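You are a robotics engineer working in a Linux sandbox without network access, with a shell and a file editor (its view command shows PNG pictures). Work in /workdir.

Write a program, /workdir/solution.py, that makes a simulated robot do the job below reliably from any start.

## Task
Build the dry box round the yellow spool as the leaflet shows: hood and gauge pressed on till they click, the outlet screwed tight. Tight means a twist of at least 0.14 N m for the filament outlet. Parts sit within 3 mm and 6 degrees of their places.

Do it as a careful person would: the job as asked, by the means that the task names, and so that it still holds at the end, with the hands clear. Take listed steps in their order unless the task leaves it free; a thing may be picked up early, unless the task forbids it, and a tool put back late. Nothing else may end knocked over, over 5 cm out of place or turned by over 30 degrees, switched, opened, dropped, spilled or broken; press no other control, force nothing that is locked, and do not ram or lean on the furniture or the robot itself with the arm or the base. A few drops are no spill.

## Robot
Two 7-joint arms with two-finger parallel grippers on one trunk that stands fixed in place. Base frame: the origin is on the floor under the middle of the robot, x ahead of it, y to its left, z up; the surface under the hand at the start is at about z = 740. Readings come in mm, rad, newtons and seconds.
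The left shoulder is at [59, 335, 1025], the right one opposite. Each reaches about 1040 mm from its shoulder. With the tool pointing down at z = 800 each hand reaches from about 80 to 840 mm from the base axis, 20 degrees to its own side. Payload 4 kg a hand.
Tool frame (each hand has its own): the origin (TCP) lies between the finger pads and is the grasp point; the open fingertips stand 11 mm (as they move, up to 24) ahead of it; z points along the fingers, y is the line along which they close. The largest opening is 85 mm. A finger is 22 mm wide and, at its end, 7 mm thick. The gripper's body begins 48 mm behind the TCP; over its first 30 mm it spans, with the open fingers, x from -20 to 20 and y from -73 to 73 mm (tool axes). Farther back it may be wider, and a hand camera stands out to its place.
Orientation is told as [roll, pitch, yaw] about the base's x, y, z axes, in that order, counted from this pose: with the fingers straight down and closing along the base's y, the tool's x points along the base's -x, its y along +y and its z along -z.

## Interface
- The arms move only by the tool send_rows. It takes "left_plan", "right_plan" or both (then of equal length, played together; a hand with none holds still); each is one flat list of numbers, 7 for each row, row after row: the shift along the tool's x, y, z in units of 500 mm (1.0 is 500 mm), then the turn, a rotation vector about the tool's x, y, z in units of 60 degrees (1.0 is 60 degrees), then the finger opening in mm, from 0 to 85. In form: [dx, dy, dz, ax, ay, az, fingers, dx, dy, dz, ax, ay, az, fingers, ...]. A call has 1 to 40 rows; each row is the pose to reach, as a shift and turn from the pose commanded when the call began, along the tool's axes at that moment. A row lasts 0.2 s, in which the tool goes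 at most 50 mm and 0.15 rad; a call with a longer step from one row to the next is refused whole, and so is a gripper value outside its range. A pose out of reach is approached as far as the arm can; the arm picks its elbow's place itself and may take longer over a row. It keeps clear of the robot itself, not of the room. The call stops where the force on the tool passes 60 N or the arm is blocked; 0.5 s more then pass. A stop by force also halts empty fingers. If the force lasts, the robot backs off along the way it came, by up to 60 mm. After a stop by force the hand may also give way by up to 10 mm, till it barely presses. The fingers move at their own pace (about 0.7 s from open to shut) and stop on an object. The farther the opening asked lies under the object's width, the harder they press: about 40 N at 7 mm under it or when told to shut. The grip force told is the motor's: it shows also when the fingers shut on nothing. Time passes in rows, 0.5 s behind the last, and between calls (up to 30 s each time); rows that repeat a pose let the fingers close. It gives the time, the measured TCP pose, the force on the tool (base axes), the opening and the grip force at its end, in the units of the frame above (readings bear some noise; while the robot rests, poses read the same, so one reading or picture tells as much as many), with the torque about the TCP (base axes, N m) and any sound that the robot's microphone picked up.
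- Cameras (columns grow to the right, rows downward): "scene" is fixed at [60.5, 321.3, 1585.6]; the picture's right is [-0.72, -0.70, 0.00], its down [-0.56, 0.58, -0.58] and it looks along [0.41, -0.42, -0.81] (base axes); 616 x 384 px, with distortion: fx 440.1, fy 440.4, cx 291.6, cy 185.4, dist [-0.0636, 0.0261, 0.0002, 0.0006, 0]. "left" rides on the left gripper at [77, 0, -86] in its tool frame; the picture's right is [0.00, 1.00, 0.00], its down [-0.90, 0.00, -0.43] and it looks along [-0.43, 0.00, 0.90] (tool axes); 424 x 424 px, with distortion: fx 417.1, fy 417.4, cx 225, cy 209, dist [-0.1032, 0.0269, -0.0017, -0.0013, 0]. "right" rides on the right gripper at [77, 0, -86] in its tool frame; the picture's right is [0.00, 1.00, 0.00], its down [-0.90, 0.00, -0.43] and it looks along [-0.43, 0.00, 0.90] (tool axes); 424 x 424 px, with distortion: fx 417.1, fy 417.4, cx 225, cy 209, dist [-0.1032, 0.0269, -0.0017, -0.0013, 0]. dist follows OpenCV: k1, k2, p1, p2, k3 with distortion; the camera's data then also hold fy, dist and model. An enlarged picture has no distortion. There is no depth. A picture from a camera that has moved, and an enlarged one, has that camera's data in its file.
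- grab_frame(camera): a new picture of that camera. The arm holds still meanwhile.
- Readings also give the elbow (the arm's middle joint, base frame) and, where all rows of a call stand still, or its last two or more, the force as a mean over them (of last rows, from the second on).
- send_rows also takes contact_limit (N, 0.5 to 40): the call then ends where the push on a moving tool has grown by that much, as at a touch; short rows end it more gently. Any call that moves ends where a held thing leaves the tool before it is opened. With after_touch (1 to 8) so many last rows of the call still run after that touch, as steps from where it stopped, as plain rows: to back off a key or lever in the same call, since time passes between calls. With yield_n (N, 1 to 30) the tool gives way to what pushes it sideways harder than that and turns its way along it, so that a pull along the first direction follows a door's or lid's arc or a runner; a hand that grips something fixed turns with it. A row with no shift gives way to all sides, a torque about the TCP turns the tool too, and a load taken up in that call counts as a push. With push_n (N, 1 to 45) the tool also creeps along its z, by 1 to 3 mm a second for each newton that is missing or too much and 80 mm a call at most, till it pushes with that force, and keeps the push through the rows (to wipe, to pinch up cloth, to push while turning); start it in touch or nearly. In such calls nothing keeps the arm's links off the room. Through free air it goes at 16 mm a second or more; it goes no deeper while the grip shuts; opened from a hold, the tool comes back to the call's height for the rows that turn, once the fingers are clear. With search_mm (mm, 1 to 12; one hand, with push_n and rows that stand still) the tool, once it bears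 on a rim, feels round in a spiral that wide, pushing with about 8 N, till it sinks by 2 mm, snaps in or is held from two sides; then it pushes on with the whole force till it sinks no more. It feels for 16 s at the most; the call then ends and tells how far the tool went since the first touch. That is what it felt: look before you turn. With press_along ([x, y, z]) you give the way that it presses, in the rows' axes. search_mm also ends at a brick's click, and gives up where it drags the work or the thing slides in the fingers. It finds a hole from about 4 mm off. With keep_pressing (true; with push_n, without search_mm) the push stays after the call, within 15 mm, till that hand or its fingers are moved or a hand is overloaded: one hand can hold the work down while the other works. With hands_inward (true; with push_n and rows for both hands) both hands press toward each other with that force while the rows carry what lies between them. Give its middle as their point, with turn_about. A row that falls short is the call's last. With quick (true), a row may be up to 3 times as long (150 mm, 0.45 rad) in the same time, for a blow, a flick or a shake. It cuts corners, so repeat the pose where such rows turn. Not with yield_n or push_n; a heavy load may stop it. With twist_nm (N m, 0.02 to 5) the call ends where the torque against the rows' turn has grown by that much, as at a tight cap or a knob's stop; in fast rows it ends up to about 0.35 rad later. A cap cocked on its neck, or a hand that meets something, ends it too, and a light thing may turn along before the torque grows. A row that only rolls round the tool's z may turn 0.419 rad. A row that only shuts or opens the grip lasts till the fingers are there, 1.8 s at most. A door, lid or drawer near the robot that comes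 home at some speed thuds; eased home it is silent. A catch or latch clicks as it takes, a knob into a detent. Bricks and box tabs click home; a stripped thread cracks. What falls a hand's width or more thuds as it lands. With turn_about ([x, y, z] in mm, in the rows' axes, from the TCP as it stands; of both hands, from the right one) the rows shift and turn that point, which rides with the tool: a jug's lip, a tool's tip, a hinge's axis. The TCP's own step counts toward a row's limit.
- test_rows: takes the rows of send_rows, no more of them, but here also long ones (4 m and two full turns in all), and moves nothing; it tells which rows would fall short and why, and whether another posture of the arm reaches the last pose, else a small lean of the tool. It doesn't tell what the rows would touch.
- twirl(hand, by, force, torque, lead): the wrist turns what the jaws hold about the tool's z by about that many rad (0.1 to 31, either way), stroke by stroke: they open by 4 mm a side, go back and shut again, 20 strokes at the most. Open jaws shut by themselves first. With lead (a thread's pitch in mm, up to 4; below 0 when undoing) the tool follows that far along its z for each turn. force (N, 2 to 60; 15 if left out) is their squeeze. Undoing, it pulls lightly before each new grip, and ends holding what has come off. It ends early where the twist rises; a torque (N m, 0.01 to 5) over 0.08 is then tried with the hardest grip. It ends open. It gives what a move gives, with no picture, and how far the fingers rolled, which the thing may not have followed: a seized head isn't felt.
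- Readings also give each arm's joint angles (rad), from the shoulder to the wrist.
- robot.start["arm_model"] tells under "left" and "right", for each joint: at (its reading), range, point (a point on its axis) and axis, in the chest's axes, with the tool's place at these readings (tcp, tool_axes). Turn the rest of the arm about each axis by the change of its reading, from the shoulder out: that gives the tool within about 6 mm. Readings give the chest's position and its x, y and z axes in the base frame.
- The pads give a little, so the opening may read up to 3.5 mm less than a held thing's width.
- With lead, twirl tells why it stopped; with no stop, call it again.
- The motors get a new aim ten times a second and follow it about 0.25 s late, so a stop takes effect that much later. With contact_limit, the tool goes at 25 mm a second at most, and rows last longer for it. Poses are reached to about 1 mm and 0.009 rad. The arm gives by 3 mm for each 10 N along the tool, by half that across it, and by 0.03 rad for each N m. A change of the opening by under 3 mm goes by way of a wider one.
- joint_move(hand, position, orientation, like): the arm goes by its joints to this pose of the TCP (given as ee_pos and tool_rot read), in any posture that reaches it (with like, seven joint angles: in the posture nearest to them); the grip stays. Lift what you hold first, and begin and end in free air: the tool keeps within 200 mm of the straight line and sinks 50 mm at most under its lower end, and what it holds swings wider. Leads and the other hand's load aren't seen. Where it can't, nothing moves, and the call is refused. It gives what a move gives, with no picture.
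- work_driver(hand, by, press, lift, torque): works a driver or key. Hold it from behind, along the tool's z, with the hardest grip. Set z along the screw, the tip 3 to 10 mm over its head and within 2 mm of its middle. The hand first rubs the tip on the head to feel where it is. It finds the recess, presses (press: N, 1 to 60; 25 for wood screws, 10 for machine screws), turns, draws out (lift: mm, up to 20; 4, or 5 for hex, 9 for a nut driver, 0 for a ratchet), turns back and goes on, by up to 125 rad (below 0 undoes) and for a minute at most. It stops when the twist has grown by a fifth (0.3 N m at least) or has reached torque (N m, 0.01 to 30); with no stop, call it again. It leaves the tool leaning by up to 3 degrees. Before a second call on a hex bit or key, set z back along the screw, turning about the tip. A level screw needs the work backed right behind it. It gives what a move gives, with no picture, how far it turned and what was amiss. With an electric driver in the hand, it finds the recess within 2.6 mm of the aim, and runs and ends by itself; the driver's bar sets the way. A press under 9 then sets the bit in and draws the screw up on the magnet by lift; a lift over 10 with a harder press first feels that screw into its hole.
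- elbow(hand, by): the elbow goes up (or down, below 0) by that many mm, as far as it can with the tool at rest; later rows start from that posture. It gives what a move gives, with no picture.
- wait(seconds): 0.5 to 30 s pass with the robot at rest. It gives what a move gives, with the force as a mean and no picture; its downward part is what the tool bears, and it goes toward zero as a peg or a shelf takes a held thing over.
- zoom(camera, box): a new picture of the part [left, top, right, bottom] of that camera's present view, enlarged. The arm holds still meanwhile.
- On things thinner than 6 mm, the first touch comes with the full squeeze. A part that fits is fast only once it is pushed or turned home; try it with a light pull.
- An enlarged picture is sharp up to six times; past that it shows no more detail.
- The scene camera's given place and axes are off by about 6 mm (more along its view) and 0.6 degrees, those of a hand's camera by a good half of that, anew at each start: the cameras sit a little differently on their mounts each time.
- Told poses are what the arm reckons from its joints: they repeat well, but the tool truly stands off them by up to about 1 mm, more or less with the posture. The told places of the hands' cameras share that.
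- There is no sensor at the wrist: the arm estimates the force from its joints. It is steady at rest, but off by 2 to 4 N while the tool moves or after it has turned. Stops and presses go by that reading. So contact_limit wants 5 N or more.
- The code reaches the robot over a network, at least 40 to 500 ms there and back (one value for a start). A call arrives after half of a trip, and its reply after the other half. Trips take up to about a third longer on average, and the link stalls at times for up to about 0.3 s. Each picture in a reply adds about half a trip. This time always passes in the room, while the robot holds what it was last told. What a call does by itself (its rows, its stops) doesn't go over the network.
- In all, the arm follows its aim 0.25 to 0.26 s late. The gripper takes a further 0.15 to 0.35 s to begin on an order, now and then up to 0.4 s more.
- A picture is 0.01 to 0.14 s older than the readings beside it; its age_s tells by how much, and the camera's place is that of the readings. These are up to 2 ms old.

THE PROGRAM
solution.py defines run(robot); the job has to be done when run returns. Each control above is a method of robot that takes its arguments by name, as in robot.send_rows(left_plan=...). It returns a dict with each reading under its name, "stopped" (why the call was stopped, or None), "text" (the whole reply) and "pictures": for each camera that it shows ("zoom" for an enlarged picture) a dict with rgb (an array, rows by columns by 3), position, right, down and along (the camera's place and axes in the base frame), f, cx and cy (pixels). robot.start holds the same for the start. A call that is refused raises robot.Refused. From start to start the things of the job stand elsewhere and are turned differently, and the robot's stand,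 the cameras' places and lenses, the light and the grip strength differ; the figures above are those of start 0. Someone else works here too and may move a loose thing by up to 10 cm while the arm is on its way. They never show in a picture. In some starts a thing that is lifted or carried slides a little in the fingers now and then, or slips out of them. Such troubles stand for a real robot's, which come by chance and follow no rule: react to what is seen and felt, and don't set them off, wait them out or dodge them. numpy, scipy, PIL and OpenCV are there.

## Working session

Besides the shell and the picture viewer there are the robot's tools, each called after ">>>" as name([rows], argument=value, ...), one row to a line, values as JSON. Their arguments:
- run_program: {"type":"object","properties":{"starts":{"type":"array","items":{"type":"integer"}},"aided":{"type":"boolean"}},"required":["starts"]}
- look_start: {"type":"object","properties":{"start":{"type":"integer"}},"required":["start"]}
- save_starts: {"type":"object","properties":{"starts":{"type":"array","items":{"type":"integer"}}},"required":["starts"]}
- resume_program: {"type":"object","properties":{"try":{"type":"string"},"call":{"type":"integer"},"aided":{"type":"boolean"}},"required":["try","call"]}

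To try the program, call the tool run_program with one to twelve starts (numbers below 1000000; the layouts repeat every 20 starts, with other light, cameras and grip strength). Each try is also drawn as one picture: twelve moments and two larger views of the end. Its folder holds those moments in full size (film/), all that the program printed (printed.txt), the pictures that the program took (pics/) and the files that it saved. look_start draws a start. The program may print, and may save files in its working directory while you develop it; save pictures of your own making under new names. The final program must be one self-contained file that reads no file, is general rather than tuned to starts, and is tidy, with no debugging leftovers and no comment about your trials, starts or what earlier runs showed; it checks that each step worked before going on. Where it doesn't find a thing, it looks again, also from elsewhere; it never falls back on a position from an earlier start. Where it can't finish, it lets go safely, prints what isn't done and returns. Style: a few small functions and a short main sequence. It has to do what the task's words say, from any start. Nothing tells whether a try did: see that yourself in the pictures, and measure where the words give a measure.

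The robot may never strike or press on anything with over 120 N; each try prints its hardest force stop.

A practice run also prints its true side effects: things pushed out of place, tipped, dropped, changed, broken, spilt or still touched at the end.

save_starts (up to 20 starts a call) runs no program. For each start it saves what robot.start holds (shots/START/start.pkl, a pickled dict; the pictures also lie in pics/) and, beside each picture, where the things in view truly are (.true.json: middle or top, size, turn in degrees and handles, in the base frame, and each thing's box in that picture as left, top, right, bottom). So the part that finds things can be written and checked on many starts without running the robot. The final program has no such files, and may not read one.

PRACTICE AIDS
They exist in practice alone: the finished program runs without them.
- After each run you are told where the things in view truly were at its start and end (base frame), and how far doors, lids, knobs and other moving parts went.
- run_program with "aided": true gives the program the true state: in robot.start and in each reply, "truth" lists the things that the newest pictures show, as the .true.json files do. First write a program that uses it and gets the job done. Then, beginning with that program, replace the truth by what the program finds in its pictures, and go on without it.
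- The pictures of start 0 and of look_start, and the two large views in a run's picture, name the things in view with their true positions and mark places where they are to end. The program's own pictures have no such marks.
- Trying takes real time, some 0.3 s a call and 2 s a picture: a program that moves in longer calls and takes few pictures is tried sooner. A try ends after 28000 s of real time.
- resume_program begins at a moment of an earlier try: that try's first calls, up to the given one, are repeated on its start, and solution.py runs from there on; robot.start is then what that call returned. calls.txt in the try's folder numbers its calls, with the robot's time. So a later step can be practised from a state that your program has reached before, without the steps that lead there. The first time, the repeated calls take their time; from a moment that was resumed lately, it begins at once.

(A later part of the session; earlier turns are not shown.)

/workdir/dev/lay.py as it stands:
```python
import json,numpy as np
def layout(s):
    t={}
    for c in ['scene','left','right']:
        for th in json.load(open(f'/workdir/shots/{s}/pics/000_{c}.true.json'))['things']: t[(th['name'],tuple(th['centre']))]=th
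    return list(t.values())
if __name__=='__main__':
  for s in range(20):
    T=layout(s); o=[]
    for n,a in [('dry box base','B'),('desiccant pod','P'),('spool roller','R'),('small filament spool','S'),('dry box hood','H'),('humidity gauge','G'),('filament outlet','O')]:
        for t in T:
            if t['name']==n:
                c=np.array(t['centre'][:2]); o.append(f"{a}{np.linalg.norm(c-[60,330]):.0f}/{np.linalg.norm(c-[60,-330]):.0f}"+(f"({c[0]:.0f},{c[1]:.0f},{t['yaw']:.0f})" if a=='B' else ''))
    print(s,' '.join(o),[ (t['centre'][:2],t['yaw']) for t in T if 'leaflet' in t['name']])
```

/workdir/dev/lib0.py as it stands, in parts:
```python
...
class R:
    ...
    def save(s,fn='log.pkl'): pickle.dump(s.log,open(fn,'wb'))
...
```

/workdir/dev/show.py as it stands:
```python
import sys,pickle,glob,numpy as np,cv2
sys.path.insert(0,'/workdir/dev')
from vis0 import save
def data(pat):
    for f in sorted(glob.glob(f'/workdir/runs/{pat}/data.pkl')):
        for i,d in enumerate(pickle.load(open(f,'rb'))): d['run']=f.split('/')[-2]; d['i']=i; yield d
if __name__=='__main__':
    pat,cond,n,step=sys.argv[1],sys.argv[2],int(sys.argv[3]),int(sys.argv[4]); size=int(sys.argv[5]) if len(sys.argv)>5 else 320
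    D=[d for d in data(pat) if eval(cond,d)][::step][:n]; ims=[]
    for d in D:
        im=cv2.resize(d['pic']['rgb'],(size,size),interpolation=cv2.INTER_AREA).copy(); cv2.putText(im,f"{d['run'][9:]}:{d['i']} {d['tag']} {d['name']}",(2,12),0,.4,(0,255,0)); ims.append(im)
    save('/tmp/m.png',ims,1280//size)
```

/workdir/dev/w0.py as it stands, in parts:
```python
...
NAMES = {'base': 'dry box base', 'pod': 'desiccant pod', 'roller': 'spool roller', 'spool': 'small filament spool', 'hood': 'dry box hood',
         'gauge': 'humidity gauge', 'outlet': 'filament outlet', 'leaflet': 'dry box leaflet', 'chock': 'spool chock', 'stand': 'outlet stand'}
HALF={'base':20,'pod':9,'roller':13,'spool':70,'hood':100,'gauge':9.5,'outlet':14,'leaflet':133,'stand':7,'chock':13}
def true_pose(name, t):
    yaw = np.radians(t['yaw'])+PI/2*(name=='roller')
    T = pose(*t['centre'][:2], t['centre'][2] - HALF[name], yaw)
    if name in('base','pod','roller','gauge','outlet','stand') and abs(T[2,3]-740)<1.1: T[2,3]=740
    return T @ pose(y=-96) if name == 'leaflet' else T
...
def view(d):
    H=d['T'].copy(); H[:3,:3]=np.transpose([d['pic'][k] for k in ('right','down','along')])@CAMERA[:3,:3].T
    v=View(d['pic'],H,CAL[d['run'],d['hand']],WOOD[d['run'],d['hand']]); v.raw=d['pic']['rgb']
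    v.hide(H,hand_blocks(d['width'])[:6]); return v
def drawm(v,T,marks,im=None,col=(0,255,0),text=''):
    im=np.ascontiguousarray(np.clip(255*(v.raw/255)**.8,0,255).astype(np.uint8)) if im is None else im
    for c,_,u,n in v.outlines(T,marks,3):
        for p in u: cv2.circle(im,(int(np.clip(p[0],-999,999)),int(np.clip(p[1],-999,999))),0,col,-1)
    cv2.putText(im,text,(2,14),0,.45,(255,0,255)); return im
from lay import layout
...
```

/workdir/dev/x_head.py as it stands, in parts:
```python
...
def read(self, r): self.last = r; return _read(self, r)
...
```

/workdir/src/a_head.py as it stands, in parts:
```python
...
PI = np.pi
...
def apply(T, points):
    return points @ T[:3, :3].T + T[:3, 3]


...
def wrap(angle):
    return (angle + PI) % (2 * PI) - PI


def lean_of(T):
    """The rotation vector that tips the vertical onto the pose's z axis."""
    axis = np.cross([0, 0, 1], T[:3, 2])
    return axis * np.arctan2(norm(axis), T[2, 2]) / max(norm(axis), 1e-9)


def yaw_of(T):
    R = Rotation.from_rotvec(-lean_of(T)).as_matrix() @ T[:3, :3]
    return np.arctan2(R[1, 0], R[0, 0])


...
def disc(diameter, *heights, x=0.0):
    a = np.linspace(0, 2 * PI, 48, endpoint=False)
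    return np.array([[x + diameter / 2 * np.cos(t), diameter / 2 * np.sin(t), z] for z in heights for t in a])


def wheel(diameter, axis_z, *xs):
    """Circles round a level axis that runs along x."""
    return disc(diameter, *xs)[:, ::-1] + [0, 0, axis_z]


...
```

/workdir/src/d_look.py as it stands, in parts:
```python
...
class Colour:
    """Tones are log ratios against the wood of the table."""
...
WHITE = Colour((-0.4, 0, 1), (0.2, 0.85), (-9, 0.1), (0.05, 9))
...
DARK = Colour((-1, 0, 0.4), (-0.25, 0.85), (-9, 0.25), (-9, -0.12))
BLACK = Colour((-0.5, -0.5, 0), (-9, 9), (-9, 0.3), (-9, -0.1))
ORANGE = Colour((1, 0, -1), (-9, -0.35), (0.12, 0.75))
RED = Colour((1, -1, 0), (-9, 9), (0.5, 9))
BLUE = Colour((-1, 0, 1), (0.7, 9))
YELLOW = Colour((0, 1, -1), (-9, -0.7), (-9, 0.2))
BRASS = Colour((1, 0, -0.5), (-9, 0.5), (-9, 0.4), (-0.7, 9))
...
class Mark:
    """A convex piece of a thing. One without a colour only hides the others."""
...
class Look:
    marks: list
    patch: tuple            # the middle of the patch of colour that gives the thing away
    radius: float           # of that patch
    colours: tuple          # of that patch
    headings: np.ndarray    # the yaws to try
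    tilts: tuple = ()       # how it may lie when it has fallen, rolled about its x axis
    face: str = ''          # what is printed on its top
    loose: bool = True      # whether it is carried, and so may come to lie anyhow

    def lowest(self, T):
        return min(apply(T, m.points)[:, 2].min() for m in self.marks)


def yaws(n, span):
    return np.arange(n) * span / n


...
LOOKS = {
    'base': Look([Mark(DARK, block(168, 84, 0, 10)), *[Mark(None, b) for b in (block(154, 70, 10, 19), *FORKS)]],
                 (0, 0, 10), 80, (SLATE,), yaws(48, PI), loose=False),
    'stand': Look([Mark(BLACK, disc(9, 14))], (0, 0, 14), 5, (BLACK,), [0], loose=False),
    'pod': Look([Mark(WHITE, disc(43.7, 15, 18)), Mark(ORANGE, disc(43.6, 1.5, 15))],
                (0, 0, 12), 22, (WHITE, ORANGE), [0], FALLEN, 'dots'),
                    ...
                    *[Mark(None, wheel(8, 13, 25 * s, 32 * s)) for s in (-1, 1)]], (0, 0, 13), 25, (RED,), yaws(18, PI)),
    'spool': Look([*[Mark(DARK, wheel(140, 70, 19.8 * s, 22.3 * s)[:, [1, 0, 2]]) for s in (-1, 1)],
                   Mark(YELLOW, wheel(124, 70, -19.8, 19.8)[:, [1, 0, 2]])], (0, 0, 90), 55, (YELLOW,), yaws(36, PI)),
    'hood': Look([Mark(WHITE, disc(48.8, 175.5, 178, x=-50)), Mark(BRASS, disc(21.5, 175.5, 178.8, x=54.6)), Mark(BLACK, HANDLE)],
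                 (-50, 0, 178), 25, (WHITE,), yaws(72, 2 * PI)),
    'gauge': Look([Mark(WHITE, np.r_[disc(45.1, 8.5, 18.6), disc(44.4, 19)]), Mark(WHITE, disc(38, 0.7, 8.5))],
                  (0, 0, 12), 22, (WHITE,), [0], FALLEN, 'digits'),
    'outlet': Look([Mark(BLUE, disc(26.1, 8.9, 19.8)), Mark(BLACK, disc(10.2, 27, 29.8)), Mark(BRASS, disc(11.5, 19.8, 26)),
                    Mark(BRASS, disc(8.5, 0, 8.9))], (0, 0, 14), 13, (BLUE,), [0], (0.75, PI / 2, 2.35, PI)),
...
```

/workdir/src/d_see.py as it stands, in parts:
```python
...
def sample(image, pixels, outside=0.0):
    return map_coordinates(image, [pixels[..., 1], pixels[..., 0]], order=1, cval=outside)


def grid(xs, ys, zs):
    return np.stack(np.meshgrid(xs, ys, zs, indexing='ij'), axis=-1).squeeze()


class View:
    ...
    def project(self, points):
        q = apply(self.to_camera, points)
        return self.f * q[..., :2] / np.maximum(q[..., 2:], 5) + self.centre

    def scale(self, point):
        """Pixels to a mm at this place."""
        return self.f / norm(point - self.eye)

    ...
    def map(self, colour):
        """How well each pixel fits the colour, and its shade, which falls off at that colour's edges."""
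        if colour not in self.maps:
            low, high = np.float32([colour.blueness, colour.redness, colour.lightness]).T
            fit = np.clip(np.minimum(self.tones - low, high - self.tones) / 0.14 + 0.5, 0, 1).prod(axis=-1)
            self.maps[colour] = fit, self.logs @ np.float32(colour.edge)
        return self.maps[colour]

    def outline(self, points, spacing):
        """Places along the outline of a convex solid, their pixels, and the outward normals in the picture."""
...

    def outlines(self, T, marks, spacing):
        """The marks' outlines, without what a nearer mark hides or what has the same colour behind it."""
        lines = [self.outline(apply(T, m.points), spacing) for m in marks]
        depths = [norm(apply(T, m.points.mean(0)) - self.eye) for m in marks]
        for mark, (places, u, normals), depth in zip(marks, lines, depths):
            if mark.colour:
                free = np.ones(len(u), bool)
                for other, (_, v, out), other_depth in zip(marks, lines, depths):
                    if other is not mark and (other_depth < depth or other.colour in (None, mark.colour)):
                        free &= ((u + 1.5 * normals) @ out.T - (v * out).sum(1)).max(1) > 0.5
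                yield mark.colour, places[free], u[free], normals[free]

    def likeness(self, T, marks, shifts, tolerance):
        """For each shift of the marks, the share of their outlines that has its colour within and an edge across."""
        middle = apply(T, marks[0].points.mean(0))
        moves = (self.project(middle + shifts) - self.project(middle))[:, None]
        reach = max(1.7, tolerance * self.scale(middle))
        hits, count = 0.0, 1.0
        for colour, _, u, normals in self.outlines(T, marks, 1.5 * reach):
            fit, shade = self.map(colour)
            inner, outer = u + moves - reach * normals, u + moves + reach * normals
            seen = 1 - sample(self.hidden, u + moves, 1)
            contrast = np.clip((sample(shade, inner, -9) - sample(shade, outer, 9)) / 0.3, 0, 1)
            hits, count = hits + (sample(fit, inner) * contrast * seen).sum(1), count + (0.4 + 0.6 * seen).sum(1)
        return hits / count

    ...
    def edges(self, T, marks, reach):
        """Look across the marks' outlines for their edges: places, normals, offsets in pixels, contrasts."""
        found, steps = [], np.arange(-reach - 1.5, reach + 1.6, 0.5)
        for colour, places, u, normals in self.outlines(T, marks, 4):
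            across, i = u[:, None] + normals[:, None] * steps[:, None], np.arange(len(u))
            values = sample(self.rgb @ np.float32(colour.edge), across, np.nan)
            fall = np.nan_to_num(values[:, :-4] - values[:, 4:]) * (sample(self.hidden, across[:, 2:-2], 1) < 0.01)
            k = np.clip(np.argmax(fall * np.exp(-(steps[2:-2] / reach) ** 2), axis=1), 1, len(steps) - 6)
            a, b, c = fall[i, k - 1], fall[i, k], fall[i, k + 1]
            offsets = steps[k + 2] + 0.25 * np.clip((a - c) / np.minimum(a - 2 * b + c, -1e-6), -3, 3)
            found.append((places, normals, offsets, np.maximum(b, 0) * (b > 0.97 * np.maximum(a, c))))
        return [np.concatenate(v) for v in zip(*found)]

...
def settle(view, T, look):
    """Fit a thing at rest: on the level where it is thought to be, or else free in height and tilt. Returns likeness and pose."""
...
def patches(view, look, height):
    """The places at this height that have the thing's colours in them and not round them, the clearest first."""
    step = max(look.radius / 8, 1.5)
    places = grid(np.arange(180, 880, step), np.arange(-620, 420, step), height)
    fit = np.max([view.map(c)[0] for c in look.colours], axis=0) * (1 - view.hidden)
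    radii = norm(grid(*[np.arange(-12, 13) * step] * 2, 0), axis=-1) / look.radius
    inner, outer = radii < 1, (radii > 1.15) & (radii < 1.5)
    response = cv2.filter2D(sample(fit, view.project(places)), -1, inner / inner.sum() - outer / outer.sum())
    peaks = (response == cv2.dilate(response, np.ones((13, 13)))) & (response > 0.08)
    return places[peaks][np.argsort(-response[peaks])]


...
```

View /tmp/m.png

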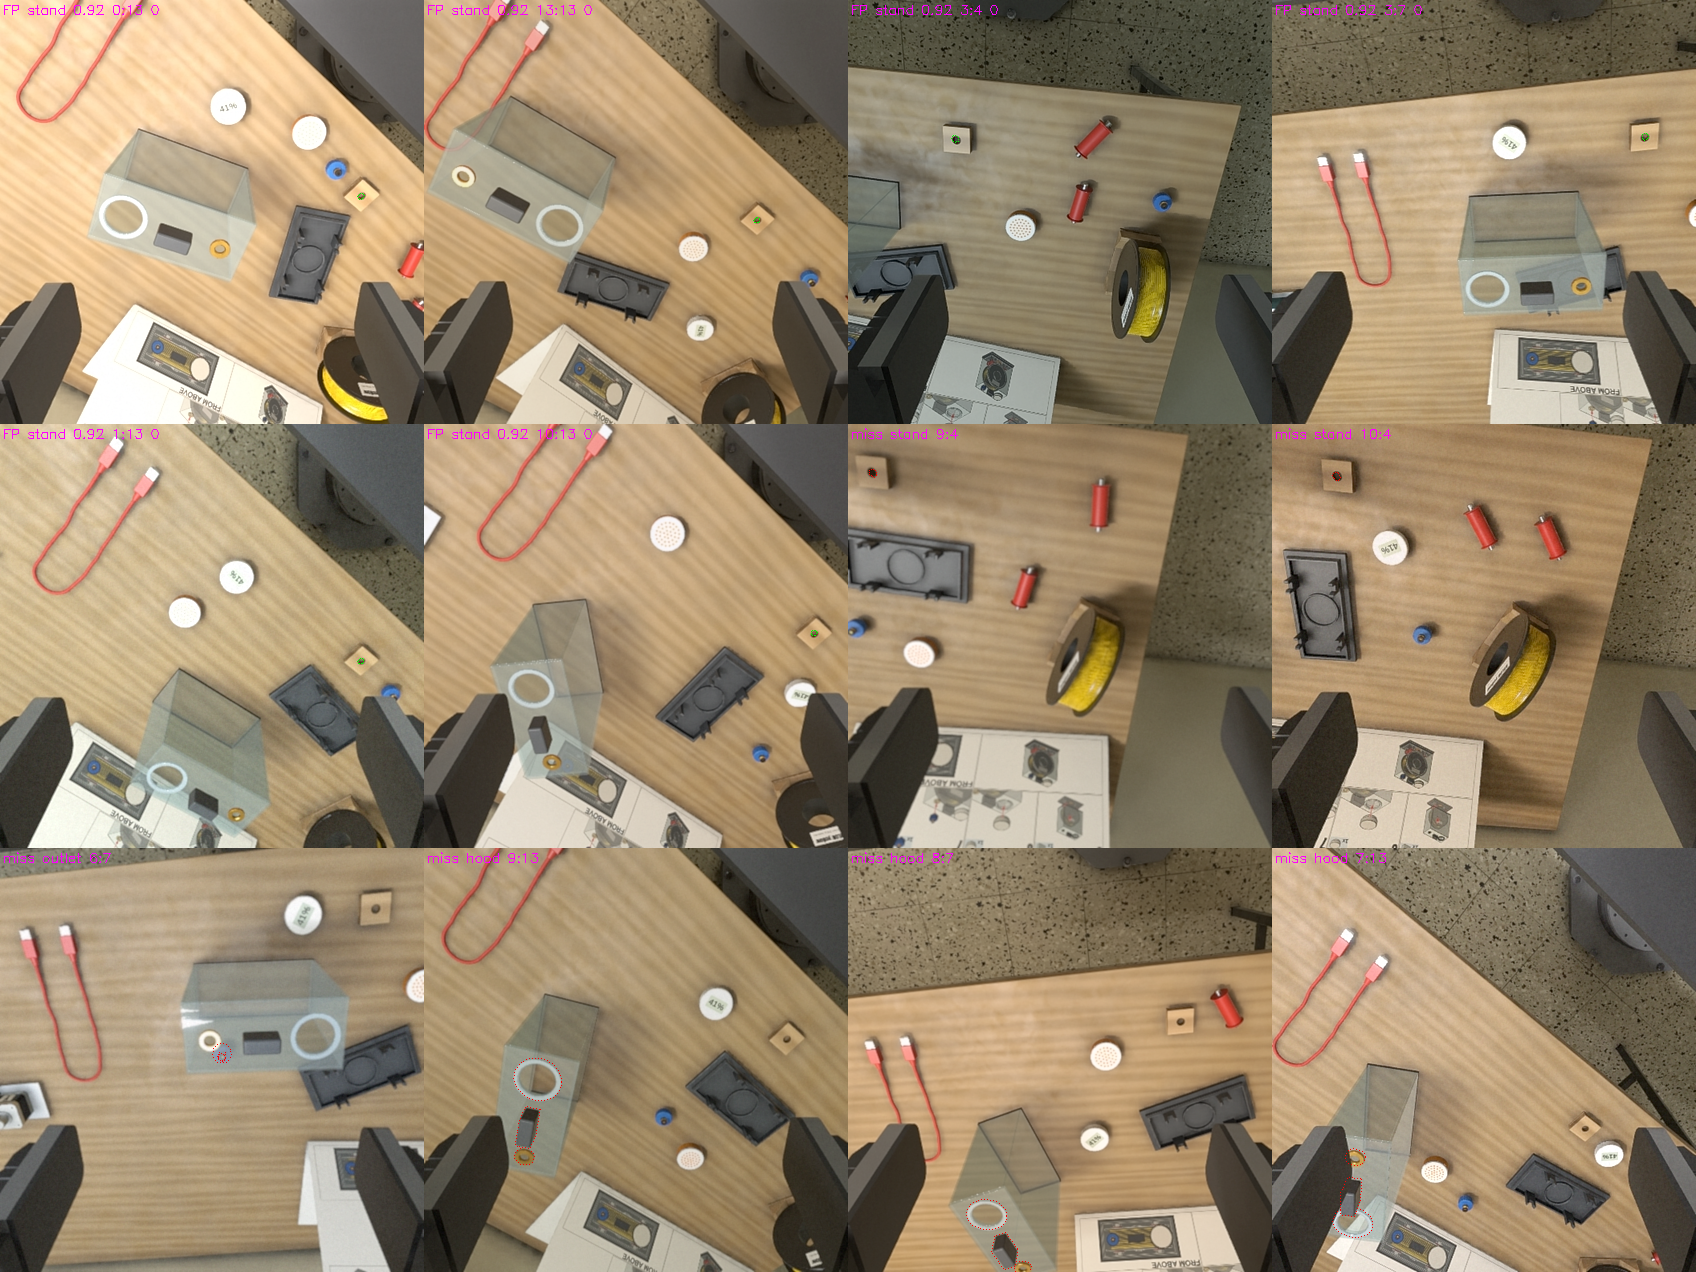

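```bash
cd /workdir/src; python - <<'E'
s=open('d_look.py').read()
s=s.replace("""    loose: bool""","""    hollow: float = 0.0     # the share of the patch's radius that is a hole
    loose: bool""").replace("25, (WHITE,), yaws(72, 2 * PI))","25, (WHITE,), yaws(72, 2 * PI), hollow=0.72)")
open('d_look.py','w').write(s)
s=open('d_see.py').read()
s=s.replace("inner, outer = radii < 1, (radii","inner, outer = (radii >= look.hollow) & (radii < 1), (radii")
open('d_see.py','w').write(s)
s=open('../dev/w0.py').read()
s=s.replace("""    for c,_,u,n in v.outlines(T,marks,3):
        for p in u: cv2.circle(im,(int(np.clip(p[0],-999,999)),int(np.clip(p[1],-999,999))),0,col,-1)
""","""    r=max(1.7,.8*v.scale(apply(T,marks[0].points.mean(0))))
    for c,_,u,n in v.outlines(T,marks,4):
        fit,shade=v.map(c); a=sample(fit,u-r*n); b=np.clip((sample(shade,u-r*n,-9)-sample(shade,u+r*n,9))/.3,0,1); h=sample(v.hidden,u,1)
        for p,x,y,z in zip(u,a,b,h): cv2.circle(im,(int(np.clip(p[0],-999,999)),int(np.clip(p[1],-999,999))),1,(128,128,128) if z>.5 else (255,0,0) if x<.5 else (0,0,255) if y<.5 else (0,255,0),-1)
""")
s+='''
def crop(im,v,T,look,size=320):
    u=v.project(apply(T,np.concatenate([m.points for m in look.marks]))); c=(u.min(0)+u.max(0))/2; r=min(np.ptp(u,axis=0).max()*.6+4,212); c=np.clip(c,r,424-r)
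    return cv2.resize(im[int(c[1]-r):int(c[1]+r),int(c[0]-r):int(c[0]+r)],(size,size),interpolation=cv2.INTER_NEAREST)
def shown(v,T,look,text):
    im=crop(drawm(v,T,look.marks),v,T,look); cv2.putText(im,text,(2,14),0,.45,(255,0,255)); return im
'''
open('../dev/w0.py','w').write(s)
E
cd ../dev; cat > w2.py <<'E'
exec(open('/workdir/dev/w0.py').read())
# likeness at the true pose
names=sys.argv[1].split(','); ims=[]
for name in names:
  for tag in sys.argv[2].split(','):
    look=LOOKS[name]; R=[]
    for d in D:
        if d['tag']!=tag or d['load'] or d['tag']=='survey' and d['i']>16 or d['tag']!='survey' and d['name']!=name or d['run']>'03': continue
        for t in d['truth']:
            if t['name']!=NAMES[name] or t['centre'][2]>HALF[name]+752 or abs(t['tilt']-90*(name in('roller','spool')))>3: continue
            v=view(d); X=true_pose(name,t); u=v.project(apply(X,np.array(look.patch)))
            if (u>45).all() and (u<380).all() and not v.hidden[int(u[1]),int(u[0])] and (name!='roller' or tag=='survey' or norm((X-d['guess'])[:3,3])<30):
                s,T=settle(v,X,look); R.append((s,v,T,f'{name} {s:.2f} {d["run"][9:]}:{d["i"]}',[*(T-X)[:3,3],np.degrees(wrap(2*(yaw_of(T)-yaw_of(X)))/2)*(len(look.headings)>1),np.degrees(norm(lean_of(T)))]))
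    R.sort(key=lambda r:r[0]); E=np.array([r[4] for r in R]); print(name,tag,len(R),np.percentile([r[0] for r in R],[0,10,50,90]),'sd',E.std(0),'max',abs(E).max(0))
    n=max(2,16//len(names)//len(sys.argv[2].split(','))); ims+=[shown(v,T,look,t) for s,v,T,t,_ in R[:len(R)*2//3:max(1,len(R)*2//3//n)][:n]]
save('/tmp/m.png',ims,4)
E
python w2.py spool survey,far,near,near
```

```text
spool survey 30 [0.18 0.35 0.52 0.63] sd [1.43 1.04 0.   0.74 0.  ] max [3.54 2.37 0.   2.24 0.  ]
spool far 6 [0.66 0.68 0.72 0.75] sd [0.77 0.98 0.   0.29 0.  ] max [1.54 1.51 0.   0.71 0.  ]
spool near 6 [0.71 0.71 0.75 0.76] sd [0.79 0.85 0.   0.97 0.  ] max [1.66 1.86 0.   1.44 0.  ]
spool near 6 [0.71 0.71 0.75 0.76] sd [0.79 0.85 0.   0.97 0.  ] max [1.66 1.86 0.   1.44 0.  ]
```

View /tmp/m.png

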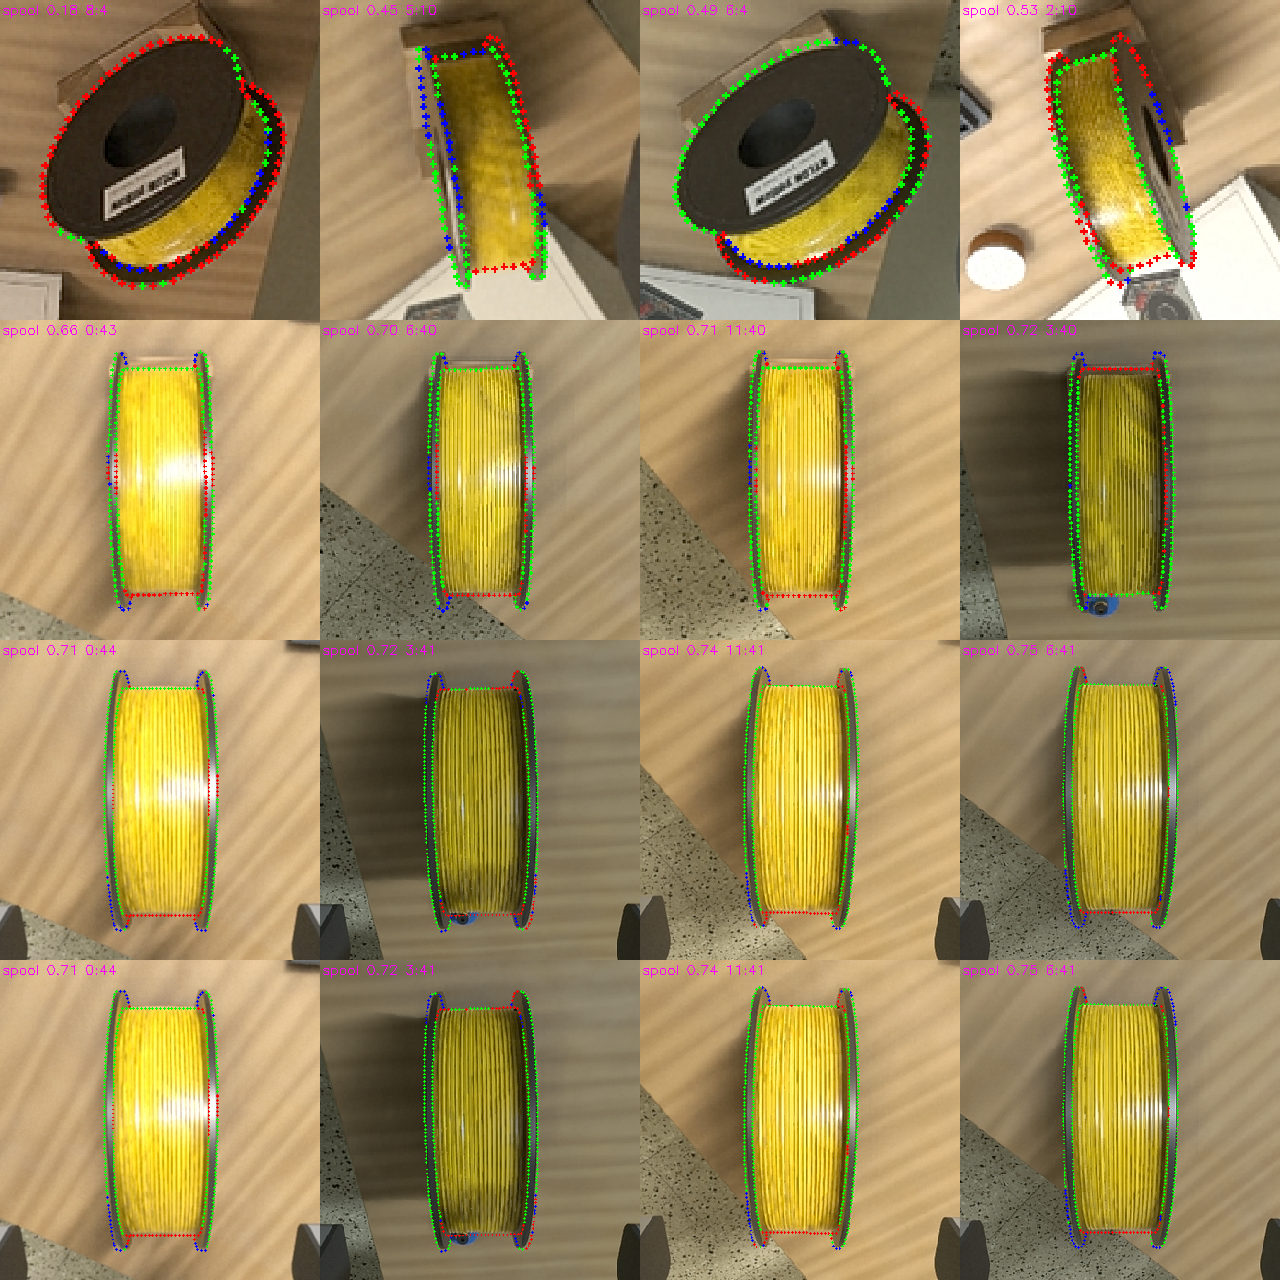

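```bash
cd /workdir/src; python - <<'E'
s=open('d_see.py').read()
a=s.index("    def outlines"); b=s.index("    def likeness")
s=s[:a]+'''    def outlines(self, T, marks, spacing):
        """The marks' outlines, without what a nearer mark hides or what has the same colour right behind it."""
        marks = sorted(marks, key=lambda m: -norm(apply(T, m.points.mean(0)) - self.eye))
        lines = [self.outline(apply(T, m.points), spacing) for m in marks]
        for i, (mark, (places, u, normals)) in enumerate(zip(marks, lines)):
            if mark.colour:
                free = np.ones(len(u), bool)
                for k, (other, (_, v, out)) in enumerate(zip(marks, lines)):
                    if k != i:
                        over = ((u + 1.5 * normals) @ out.T - (v * out).sum(1)).max(1) < 0.5
                        free[over] = k < i and other.colour not in (None, mark.colour)
                yield mark.colour, places[free], u[free], normals[free]

'''+s[b:]
open('d_see.py','w').write(s)
E
cd ../dev; cat > w3.py <<'E'
exec(open('/workdir/dev/w0.py').read())
# tones just inside each mark's outline, and contrast
for name in sys.argv[1].split(','):
  for tags in (('survey',),('far','near')):
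    look=LOOKS[name]; S={}
    for d in D:
        if d['tag'] not in tags or d['load'] or d['tag']=='survey' and d['i']>16 or d['tag']!='survey' and d['name']!=name or d['run']>'03': continue
        for t in d['truth']:
            if t['name']!=NAMES[name] or t['centre'][2]>HALF[name]+752 or abs(t['tilt']-90*(name in('roller','spool')))>3: continue
            v=view(d); X=true_pose(name,t); u=v.project(apply(X,np.array(look.patch)))
            if (u>45).all() and (u<380).all() and not v.hidden[int(u[1]),int(u[0])] and (name!='roller' or d['tag']=='survey' or norm((X-d['guess'])[:3,3])<30):
                s,T=settle(v,X,look); r=max(1.7,.8*v.scale(T[:3,3]))
                for c,_,u,n in v.outlines(T,look.marks,6):
                    ok=sample(v.hidden,u,1)<.1; u,n=u[ok],n[ok]
                    S.setdefault([k for k,x in globals().items() if x is c and k.isupper()][0],[]).append(np.c_[np.transpose([sample(v.tones[...,k],u-r*n) for k in range(3)]),sample(v.map(c)[1],u-r*n)-sample(v.map(c)[1],u+r*n)])
    for k,s in S.items():
        p=np.percentile(np.concatenate(s),[3,12,50,88,97],axis=0); print(f'{name:7}{tags[0]:7}{k:7}','blue',p[:,0],'red',p[:,1],'lum',p[:,2],'con',p[:3,3])
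print({k[0][9:]+k[1][0]:v for k,v in WOOD.items()})
E
python w3.py spool,hood,base,roller,outlet,pod,gauge
```

```text
spool  survey DARK    blue [-0.81 -0.46 -0.14  0.1   0.26] red [-0.11 -0.06  0.02  0.09  0.16] lum [-1.51 -1.32 -0.85 -0.44 -0.23] con [-0.12  0.08  0.32]
spool  survey YELLOW  blue [-1.77 -1.5  -1.02 -0.37 -0.01] red [-0.12 -0.03  0.05  0.13  0.15] lum [-1.27 -1.09 -0.53  0.22  0.38] con [-0.31 -0.01  0.48]
spool  far    DARK    blue [-0.25 -0.1   0.1   0.24  0.33] red [-0.14 -0.11 -0.05  0.02  0.06] lum [-1.25 -1.08 -0.72 -0.37 -0.1 ] con [0.01 0.09 0.29]
spool  far    YELLOW  blue [-1.8  -1.51 -1.04 -0.28 -0.08] red [-0.02  0.02  0.05  0.1   0.13] lum [-1.11 -0.9  -0.37 -0.04  0.15] con [0.02 0.13 0.91]
hood   survey WHITE   blue [0.49 0.5  0.55 0.57 0.59] red [-0.26 -0.25 -0.24 -0.22 -0.2 ] lum [0.2  0.26 0.34 0.4  0.43] con [0.11 0.23 0.27]
hood   survey BLACK   blue [0.11 0.16 0.37 0.48 0.51] red [-0.23 -0.21 -0.17 -0.08 -0.05] lum [-1.34 -1.17 -0.51 -0.09  0.06] con [0.04 0.13 0.53]
hood   survey BRASS   blue [-0.64 -0.57 -0.35  0.31  0.45] red [-0.19 -0.15  0.03  0.1   0.12] lum [-0.31 -0.25 -0.03  0.36  0.53] con [0.05 0.13 0.42]
hood   far    BRASS   blue [-1.07 -0.81 -0.59 -0.02  0.42] red [-0.19 -0.11  0.1   0.18  0.25] lum [-0.7  -0.56 -0.37  0.37  0.45] con [0.05 0.3  0.42]
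hood   far    BLACK   blue [0.14 0.22 0.42 0.48 0.5 ] red [-0.22 -0.2  -0.18 -0.08 -0.06] lum [-0.91 -0.78 -0.55 -0.24 -0.03] con [0.08 0.28 0.55]
hood   far    WHITE   blue [0.49 0.52 0.56 0.58 0.59] red [-0.26 -0.26 -0.24 -0.2  -0.2 ] lum [0.27 0.31 0.39 0.47 0.49] con [0.14 0.18 0.24]
base   survey DARK    blue [-0.04  0.06  0.27  0.42  0.48] red [-0.21 -0.16 -0.1  -0.02  0.02] lum [-1.63 -1.19 -0.71 -0.31 -0.13] con [0.12 0.29 0.45]
roller survey RED     blue [-1.33 -1.15 -0.86 -0.38 -0.13] red [0.16 0.39 0.8  1.03 1.12] lum [-1.72 -1.53 -1.04 -0.52 -0.23] con [0.13 0.36 0.67]
roller far    RED     blue [-1.53 -1.26 -1.04 -0.79 -0.58] red [0.45 0.62 0.89 1.1  1.24] lum [-1.75 -1.49 -1.18 -0.86 -0.77] con [0.4  0.54 0.76]
outlet survey BRASS   blue [0.22 0.37 0.58 0.89 1.17] red [-0.52 -0.36 -0.21 -0.11 -0.06] lum [-1.12 -0.91 -0.61 -0.33 -0.05] con [-0.86 -0.2   0.23]
outlet survey BLUE    blue [0.46 0.78 1.11 1.32 1.46] red [-0.68 -0.59 -0.45 -0.27 -0.16] lum [-1.21 -0.99 -0.37 -0.02  0.09] con [0.22 0.63 1.  ]
outlet survey BLACK   blue [-0.07  0.08  0.39  0.73  1.01] red [-0.35 -0.26 -0.13 -0.01  0.05] lum [-1.06 -0.96 -0.67 -0.2   0.01] con [-0.32 -0.1   0.26]
outlet far    BRASS   blue [-0.33  0.01  0.75  1.53  1.71] red [-0.87 -0.74 -0.27  0.05  0.1 ] lum [-1.34 -1.06 -0.65 -0.38 -0.23] con [-0.41 -0.09  0.26]
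outlet far    BLUE    blue [0.45 0.63 1.27 1.69 1.83] red [-0.96 -0.85 -0.54 -0.18 -0.12] lum [-1.09 -0.83 -0.45 -0.13 -0.  ] con [0.52 0.69 1.16]
outlet far    BLACK   blue [-0.39 -0.2   0.46  0.65  0.8 ] red [-0.31 -0.22 -0.15  0.07  0.11] lum [-1.25 -1.17 -0.94 -0.39 -0.25] con [-0.47 -0.25  0.21]
pod    survey ORANGE  blue [-1.01 -0.69  0.4   0.5   0.54] red [-0.21 -0.19 -0.13  0.28  0.35] lum [-1.03 -0.74  0.33  0.56  0.65] con [-0.58 -0.41 -0.26]
pod    survey WHITE   blue [0.39 0.4  0.46 0.51 0.55] red [-0.22 -0.2  -0.17 -0.13 -0.12] lum [0.3  0.35 0.51 0.63 0.7 ] con [0.35 0.49 0.68]
pod    far    ORANGE  blue [-1.25 -0.98 -0.59  0.46  0.52] red [-0.2  -0.17  0.24  0.33  0.36] lum [-1.23 -0.79 -0.32  0.52  0.68] con [-0.67 -0.48  0.51]
pod    far    WHITE   blue [0.21 0.34 0.43 0.51 0.53] red [-0.21 -0.19 -0.16 -0.13 -0.08] lum [-0.18  0.11  0.4   0.65  0.71] con [0.54 0.63 0.96]
gauge  survey WHITE   blue [0.16 0.27 0.44 0.51 0.54] red [-0.2  -0.19 -0.16 -0.09 -0.05] lum [-0.37 -0.13  0.38  0.59  0.69] con [0.14 0.34 0.59]
gauge  far    WHITE   blue [0.02 0.09 0.42 0.51 0.53] red [-0.2  -0.2  -0.16 -0.04 -0.01] lum [-0.67 -0.45  0.36  0.48  0.52] con [0.21 0.41 0.65]
{'0l': array([211., 173., 125.]), '0r': array([208., 169., 124.]), '13l': array([165., 131.,  93.]), '13r': array([177., 140.,  96.]), '3l': array([125., 113.,  86.]), '3r': array([178., 149., 108.]), '1l': array([159., 134.,  97.]), '1r': array([183., 160., 118.]), '10l': array([159., 125.,  86.]), '10r': array([173., 141., 102.]), '11l': array([193., 158., 109.]), '11r': array([208., 169., 120.]), '12l': array([214., 183., 133.]), '12r': array([211., 179., 132.]), '14l': array([123., 107.,  76.]), '14r': array([167., 147., 110.]), '2l': array([203., 168., 124.]), '2r': array([219., 180., 134.]), '4l':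 array([173., 145., 108.]), '4r': array([213., 175., 130.]), '5l': array([169., 137.,  93.]), '5r': array([181., 143.,  95.]), '6l': array([155., 135., 102.]), '6r': array([165., 141., 108.]), '7l': array([137., 113.,  83.]), '7r': array([175., 143., 104.]), '8l': array([136., 103.,  69.]), '8r': array([182., 142.,  95.]), '9l': array([156., 127.,  91.]), '9r': array([145., 121.,  84.])}
```

```bash
cd /workdir/src; python - <<'E'
s=open('d_see.py').read()
a=s.index("    def outlines"); b=s.index("    def likeness")
s=s[:a]+'''    def outlines(self, T, marks, reach):
        """The marks' outlines, without what a nearer mark hides or what has the same colour right behind it."""
        marks = sorted(marks, key=lambda m: -norm(apply(T, m.points.mean(0)) - self.eye))
        lines = [self.outline(apply(T, m.points), 1.5 * reach) for m in marks]
        for i, (mark, (places, u, normals)) in enumerate(zip(marks, lines)):
            if mark.colour:
                free, sides = np.ones(len(u), bool), np.array([u - reach * normals, u + 1.5 * normals])
                for k, (other, (_, v, out)) in enumerate(zip(marks, lines)):
                    inner, outer = (sides @ out.T - (v * out).sum(1)).max(-1) < 0.5
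                    if k < i:
                        free[outer] = other.colour not in (None, mark.colour)
                    elif k > i:
                        free[inner | outer] = False
                yield mark.colour, places[free], u[free], normals[free]

'''+s[b:]
s=s.replace("self.outlines(T, marks, 1.5 * reach)","self.outlines(T, marks, reach)").replace("self.outlines(T, marks, 4)","self.outlines(T, marks, 2)").replace("/ 0.3, 0, 1)","/ 0.25, 0, 1)")
open('d_see.py','w').write(s)
s=open('d_look.py').read()
s=s.replace("Mark(DARK, wheel(140","Mark(BLACK, wheel(140").replace("(-9, -0.7), (-9, 0.2))","(-9, -0.45), (-9, 0.22))").replace("Mark(BRASS, disc(11.5, 19.8, 26))","Mark(None, disc(11, 19.8, 26))")
s=s.replace("RED = Colour((1, -1, 0), (-9, 9), (0.5, 9))","RED = Colour((1, -1, 0), (-9, 9), (0.42, 9))").replace("(0.7, 9))","(0.62, 9))")
open('d_look.py','w').write(s)
E
cd ../dev; sed -i 's/v.outlines(T,marks,4)/v.outlines(T,marks,r)/; s/\/.3,0,1)/\/.25,0,1)/' w0.py; python w2.py spool,hood,base,roller survey,far,near >/dev/null 2>&1;  python w2.py spool,hood,roller survey,far,near; python w2.py outlet,pod,gauge survey,near
```

```text
spool survey 30 [0.65 0.69 0.77 0.87] sd [1.43 1.   0.   0.47 0.  ] max [2.65 2.52 0.   1.14 0.  ]
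spool far 6 [0.72 0.73 0.76 0.8 ] sd [0.71 0.9  0.   0.49 0.  ] max [1.47 1.53 0.   1.33 0.  ]
spool near 6 [0.77 0.77 0.79 0.8 ] sd [0.72 0.81 0.   0.89 0.  ] max [1.68 1.78 0.   1.42 0.  ]
hood survey 24 [0.53 0.73 0.87 0.95] sd [0.87 0.65 0.   0.59 0.  ] max [2.13 1.61 0.   1.44 0.  ]
hood far 7 [0.58 0.75 0.95 0.98] sd [0.14 0.45 0.   0.24 0.  ] max [0.39 0.99 0.   0.33 0.  ]
hood near 7 [0.86 0.86 0.95 0.96] sd [0.22 0.35 0.   0.29 0.  ] max [0.46 0.66 0.   0.44 0.  ]
roller survey 64 [0.57 0.79 0.85 0.95] sd [0.96 1.05 0.   0.8  0.  ] max [2.65 3.47 0.   1.78 0.  ]
roller far 17 [0.78 0.86 0.94 0.98] sd [0.8  0.6  0.   0.65 0.  ] max [2.14 1.22 0.   1.64 0.  ]
roller near 17 [0.93 0.97 0.99 0.99] sd [0.6  0.38 0.   0.27 0.  ] max [1.32 0.69 0.   0.64 0.  ]
outlet survey 37 [0.35 0.7  0.93 0.96] sd [0.85 1.02 0.   0.   0.  ] max [1.93 3.22 0.   0.   0.  ]
outlet near 4 [0.76 0.78 0.86 0.91] sd [0.36 0.35 0.   0.   0.  ] max [0.93 0.53 0.   0.   0.  ]
pod survey 35 [0.56 0.8  0.9  0.95] sd [0.99 0.96 0.   0.   0.  ] max [3.66 3.13 0.   0.   0.  ]
pod near 13 [0.78 0.82 0.95 0.99] sd [0.47 0.36 0.   0.   0.  ] max [1.07 0.84 0.   0.   0.  ]
gauge survey 38 [0.62 0.65 0.8  0.98] sd [0.87 0.99 0.   0.   0.  ] max [2.44 2.55 0.   0.   0.  ]
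gauge near 6 [0.62 0.62 0.63 0.76] sd [0.4  0.35 0.   0.   0.  ] max [0.92 0.58 0.   0.   0.  ]
```

View /tmp/m.png

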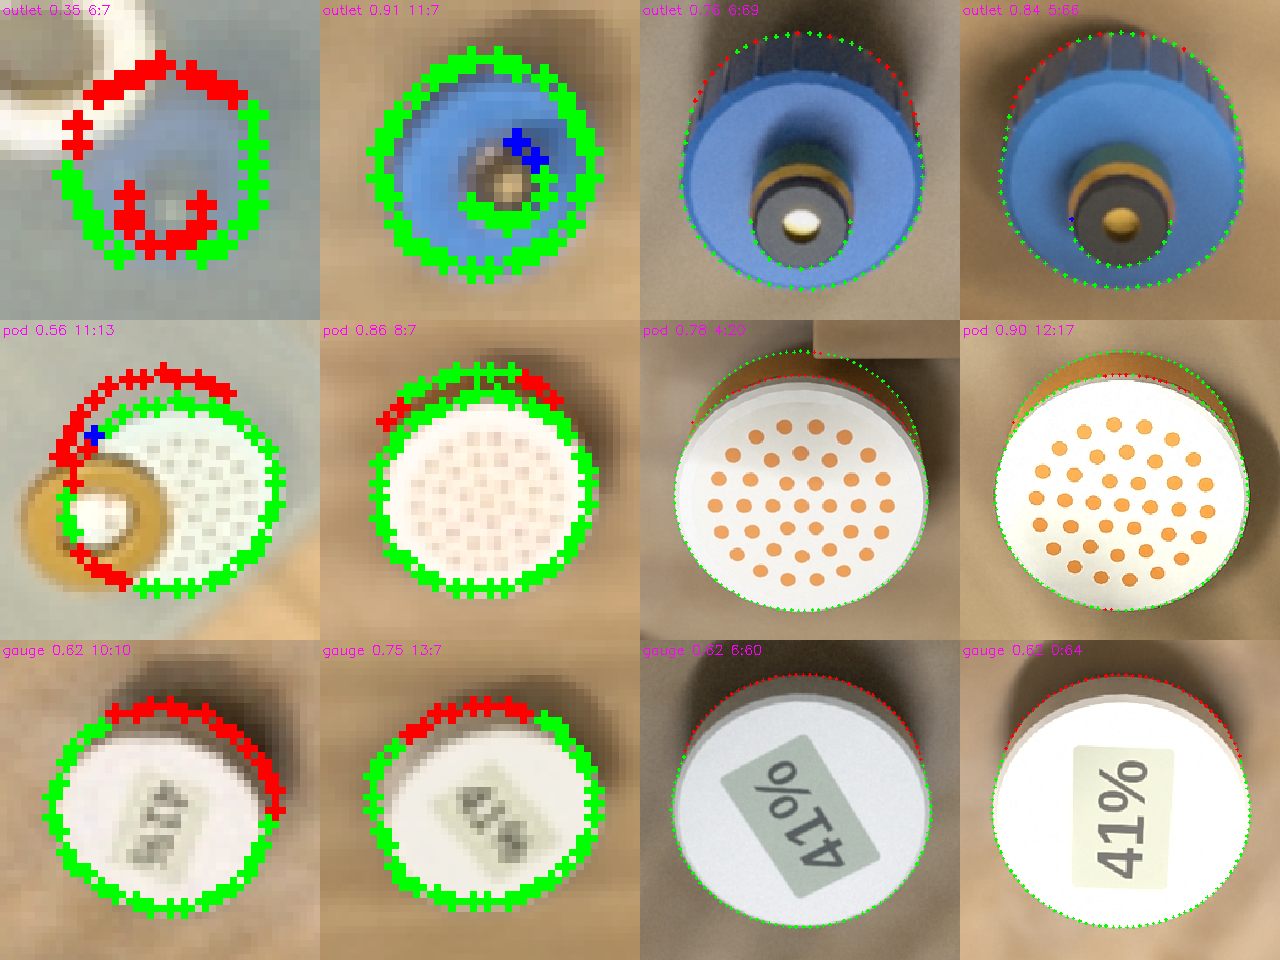

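```bash
cd /workdir/src; python - <<'E'
s=open('d_look.py').read()
s=s.replace("SLATE =","PALE = Colour((-0.4, 0, 1), (-0.05, 0.85), (-9, 0.07), (-0.8, 9))\nSLATE =",1)
s=s.replace("Mark(WHITE, disc(43.7","Mark(PALE, disc(43.7").replace("Mark(WHITE, np.r_","Mark(PALE, np.r_").replace("Mark(WHITE, disc(38","Mark(PALE, disc(38")
s=s.replace("(0.62, 9))","(0.55, 9), (-9, -0.05))")
s=s.replace("BLUE = Colour((-1, 0, 1), (0.55, 9), (-9, -0.05))","BLUE = Colour((-1, 0, 1), (0.58, 9))")
open('d_look.py','w').write(s)
E
cd ../dev; cat > w4.py <<'E'
exec(open('/workdir/dev/w0.py').read())
for name in ('pod','gauge'):
  for tags in (('survey',),('far',),('near',)):
    look=LOOKS[name]; S=[]
    for d in D:
        if d['tag'] not in tags or d['load'] or d['tag']=='survey' and d['i']>16 or d['tag']!='survey' and d['name']!=name or d['run']>'03': continue
        for t in d['truth']:
            if t['name']!=NAMES[name] or t['centre'][2]>HALF[name]+752 or abs(t['tilt'])>3: continue
            v=view(d); X=true_pose(name,t); u=v.project(apply(X,np.array(look.patch)))
            if (u>25).all() and (u<400).all() and not v.hidden[int(u[1]),int(u[0])]:
                s,T=settle(v,X,look)
                P=grid(np.arange(-18,18.1,1),np.arange(-18,18.1,1),18.5).reshape(-1,3); r=norm(P[:,:2],axis=1); c=np.transpose([sample(v.logs[...,k],v.project(apply(T,P))) for k in range(3)])
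                m=c[r<11].mean(0)-np.percentile(c[r<18],85,axis=0); S.append([s,m[0],m[1],m[2],m[0]-m[2],m[0]-m[1]])
    S=np.array(S); print(name,tags,len(S)); print(np.percentile(S,[0,5,50,95,100],axis=0).T.round(3).tolist())
E
python w4.py
```

```text
pod ('survey',) 37
[[0.582, 0.796, 0.903, 0.956, 0.978], [-0.096, -0.03, -0.012, -0.003, -0.001], [-0.193, -0.053, -0.027, -0.003, -0.001], [-0.422, -0.085, -0.058, -0.019, -0.007], [0.004, 0.016, 0.046, 0.068, 0.326], [-0.001, -0.0, 0.017, 0.035, 0.097]]
pod ('far',) 13
[[0.78, 0.805, 0.883, 0.942, 0.951], [-0.039, -0.038, -0.025, -0.009, -0.003], [-0.095, -0.09, -0.063, -0.014, -0.003], [-0.157, -0.154, -0.119, -0.049, -0.017], [0.014, 0.04, 0.087, 0.116, 0.118], [-0.0, 0.005, 0.04, 0.052, 0.056]]
pod ('near',) 13
[[0.972, 0.977, 0.988, 0.993, 0.993], [-0.152, -0.135, -0.038, -0.01, -0.008], [-0.274, -0.273, -0.159, -0.103, -0.079], [-0.476, -0.466, -0.37, -0.258, -0.24], [0.229, 0.248, 0.328, 0.376, 0.379], [0.071, 0.093, 0.126, 0.153, 0.153]]
gauge ('survey',) 41
[[0.808, 0.846, 0.974, 0.979, 0.981], [-0.431, -0.325, -0.212, -0.077, -0.058], [-0.387, -0.271, -0.193, -0.081, -0.061], [-0.464, -0.355, -0.287, -0.106, -0.073], [-0.011, 0.005, 0.046, 0.105, 0.114], [-0.086, -0.06, -0.009, 0.003, 0.012]]
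gauge ('far',) 7
[[0.901, 0.917, 0.985, 0.985, 0.985], [-0.28, -0.272, -0.121, -0.021, -0.014], [-0.219, -0.218, -0.122, -0.02, -0.014], [-0.332, -0.319, -0.165, -0.029, -0.019], [-0.018, -0.011, 0.014, 0.097, 0.104], [-0.064, -0.055, -0.002, 0.003, 0.003]]
gauge ('near',) 6
[[0.945, 0.947, 0.966, 0.989, 0.992], [-0.46, -0.452, -0.354, -0.15, -0.137], [-0.415, -0.414, -0.326, -0.145, -0.131], [-0.536, -0.526, -0.418, -0.211, -0.186], [0.007, 0.014, 0.074, 0.117, 0.119], [-0.05, -0.049, -0.009, -0.002, -0.0]]
```

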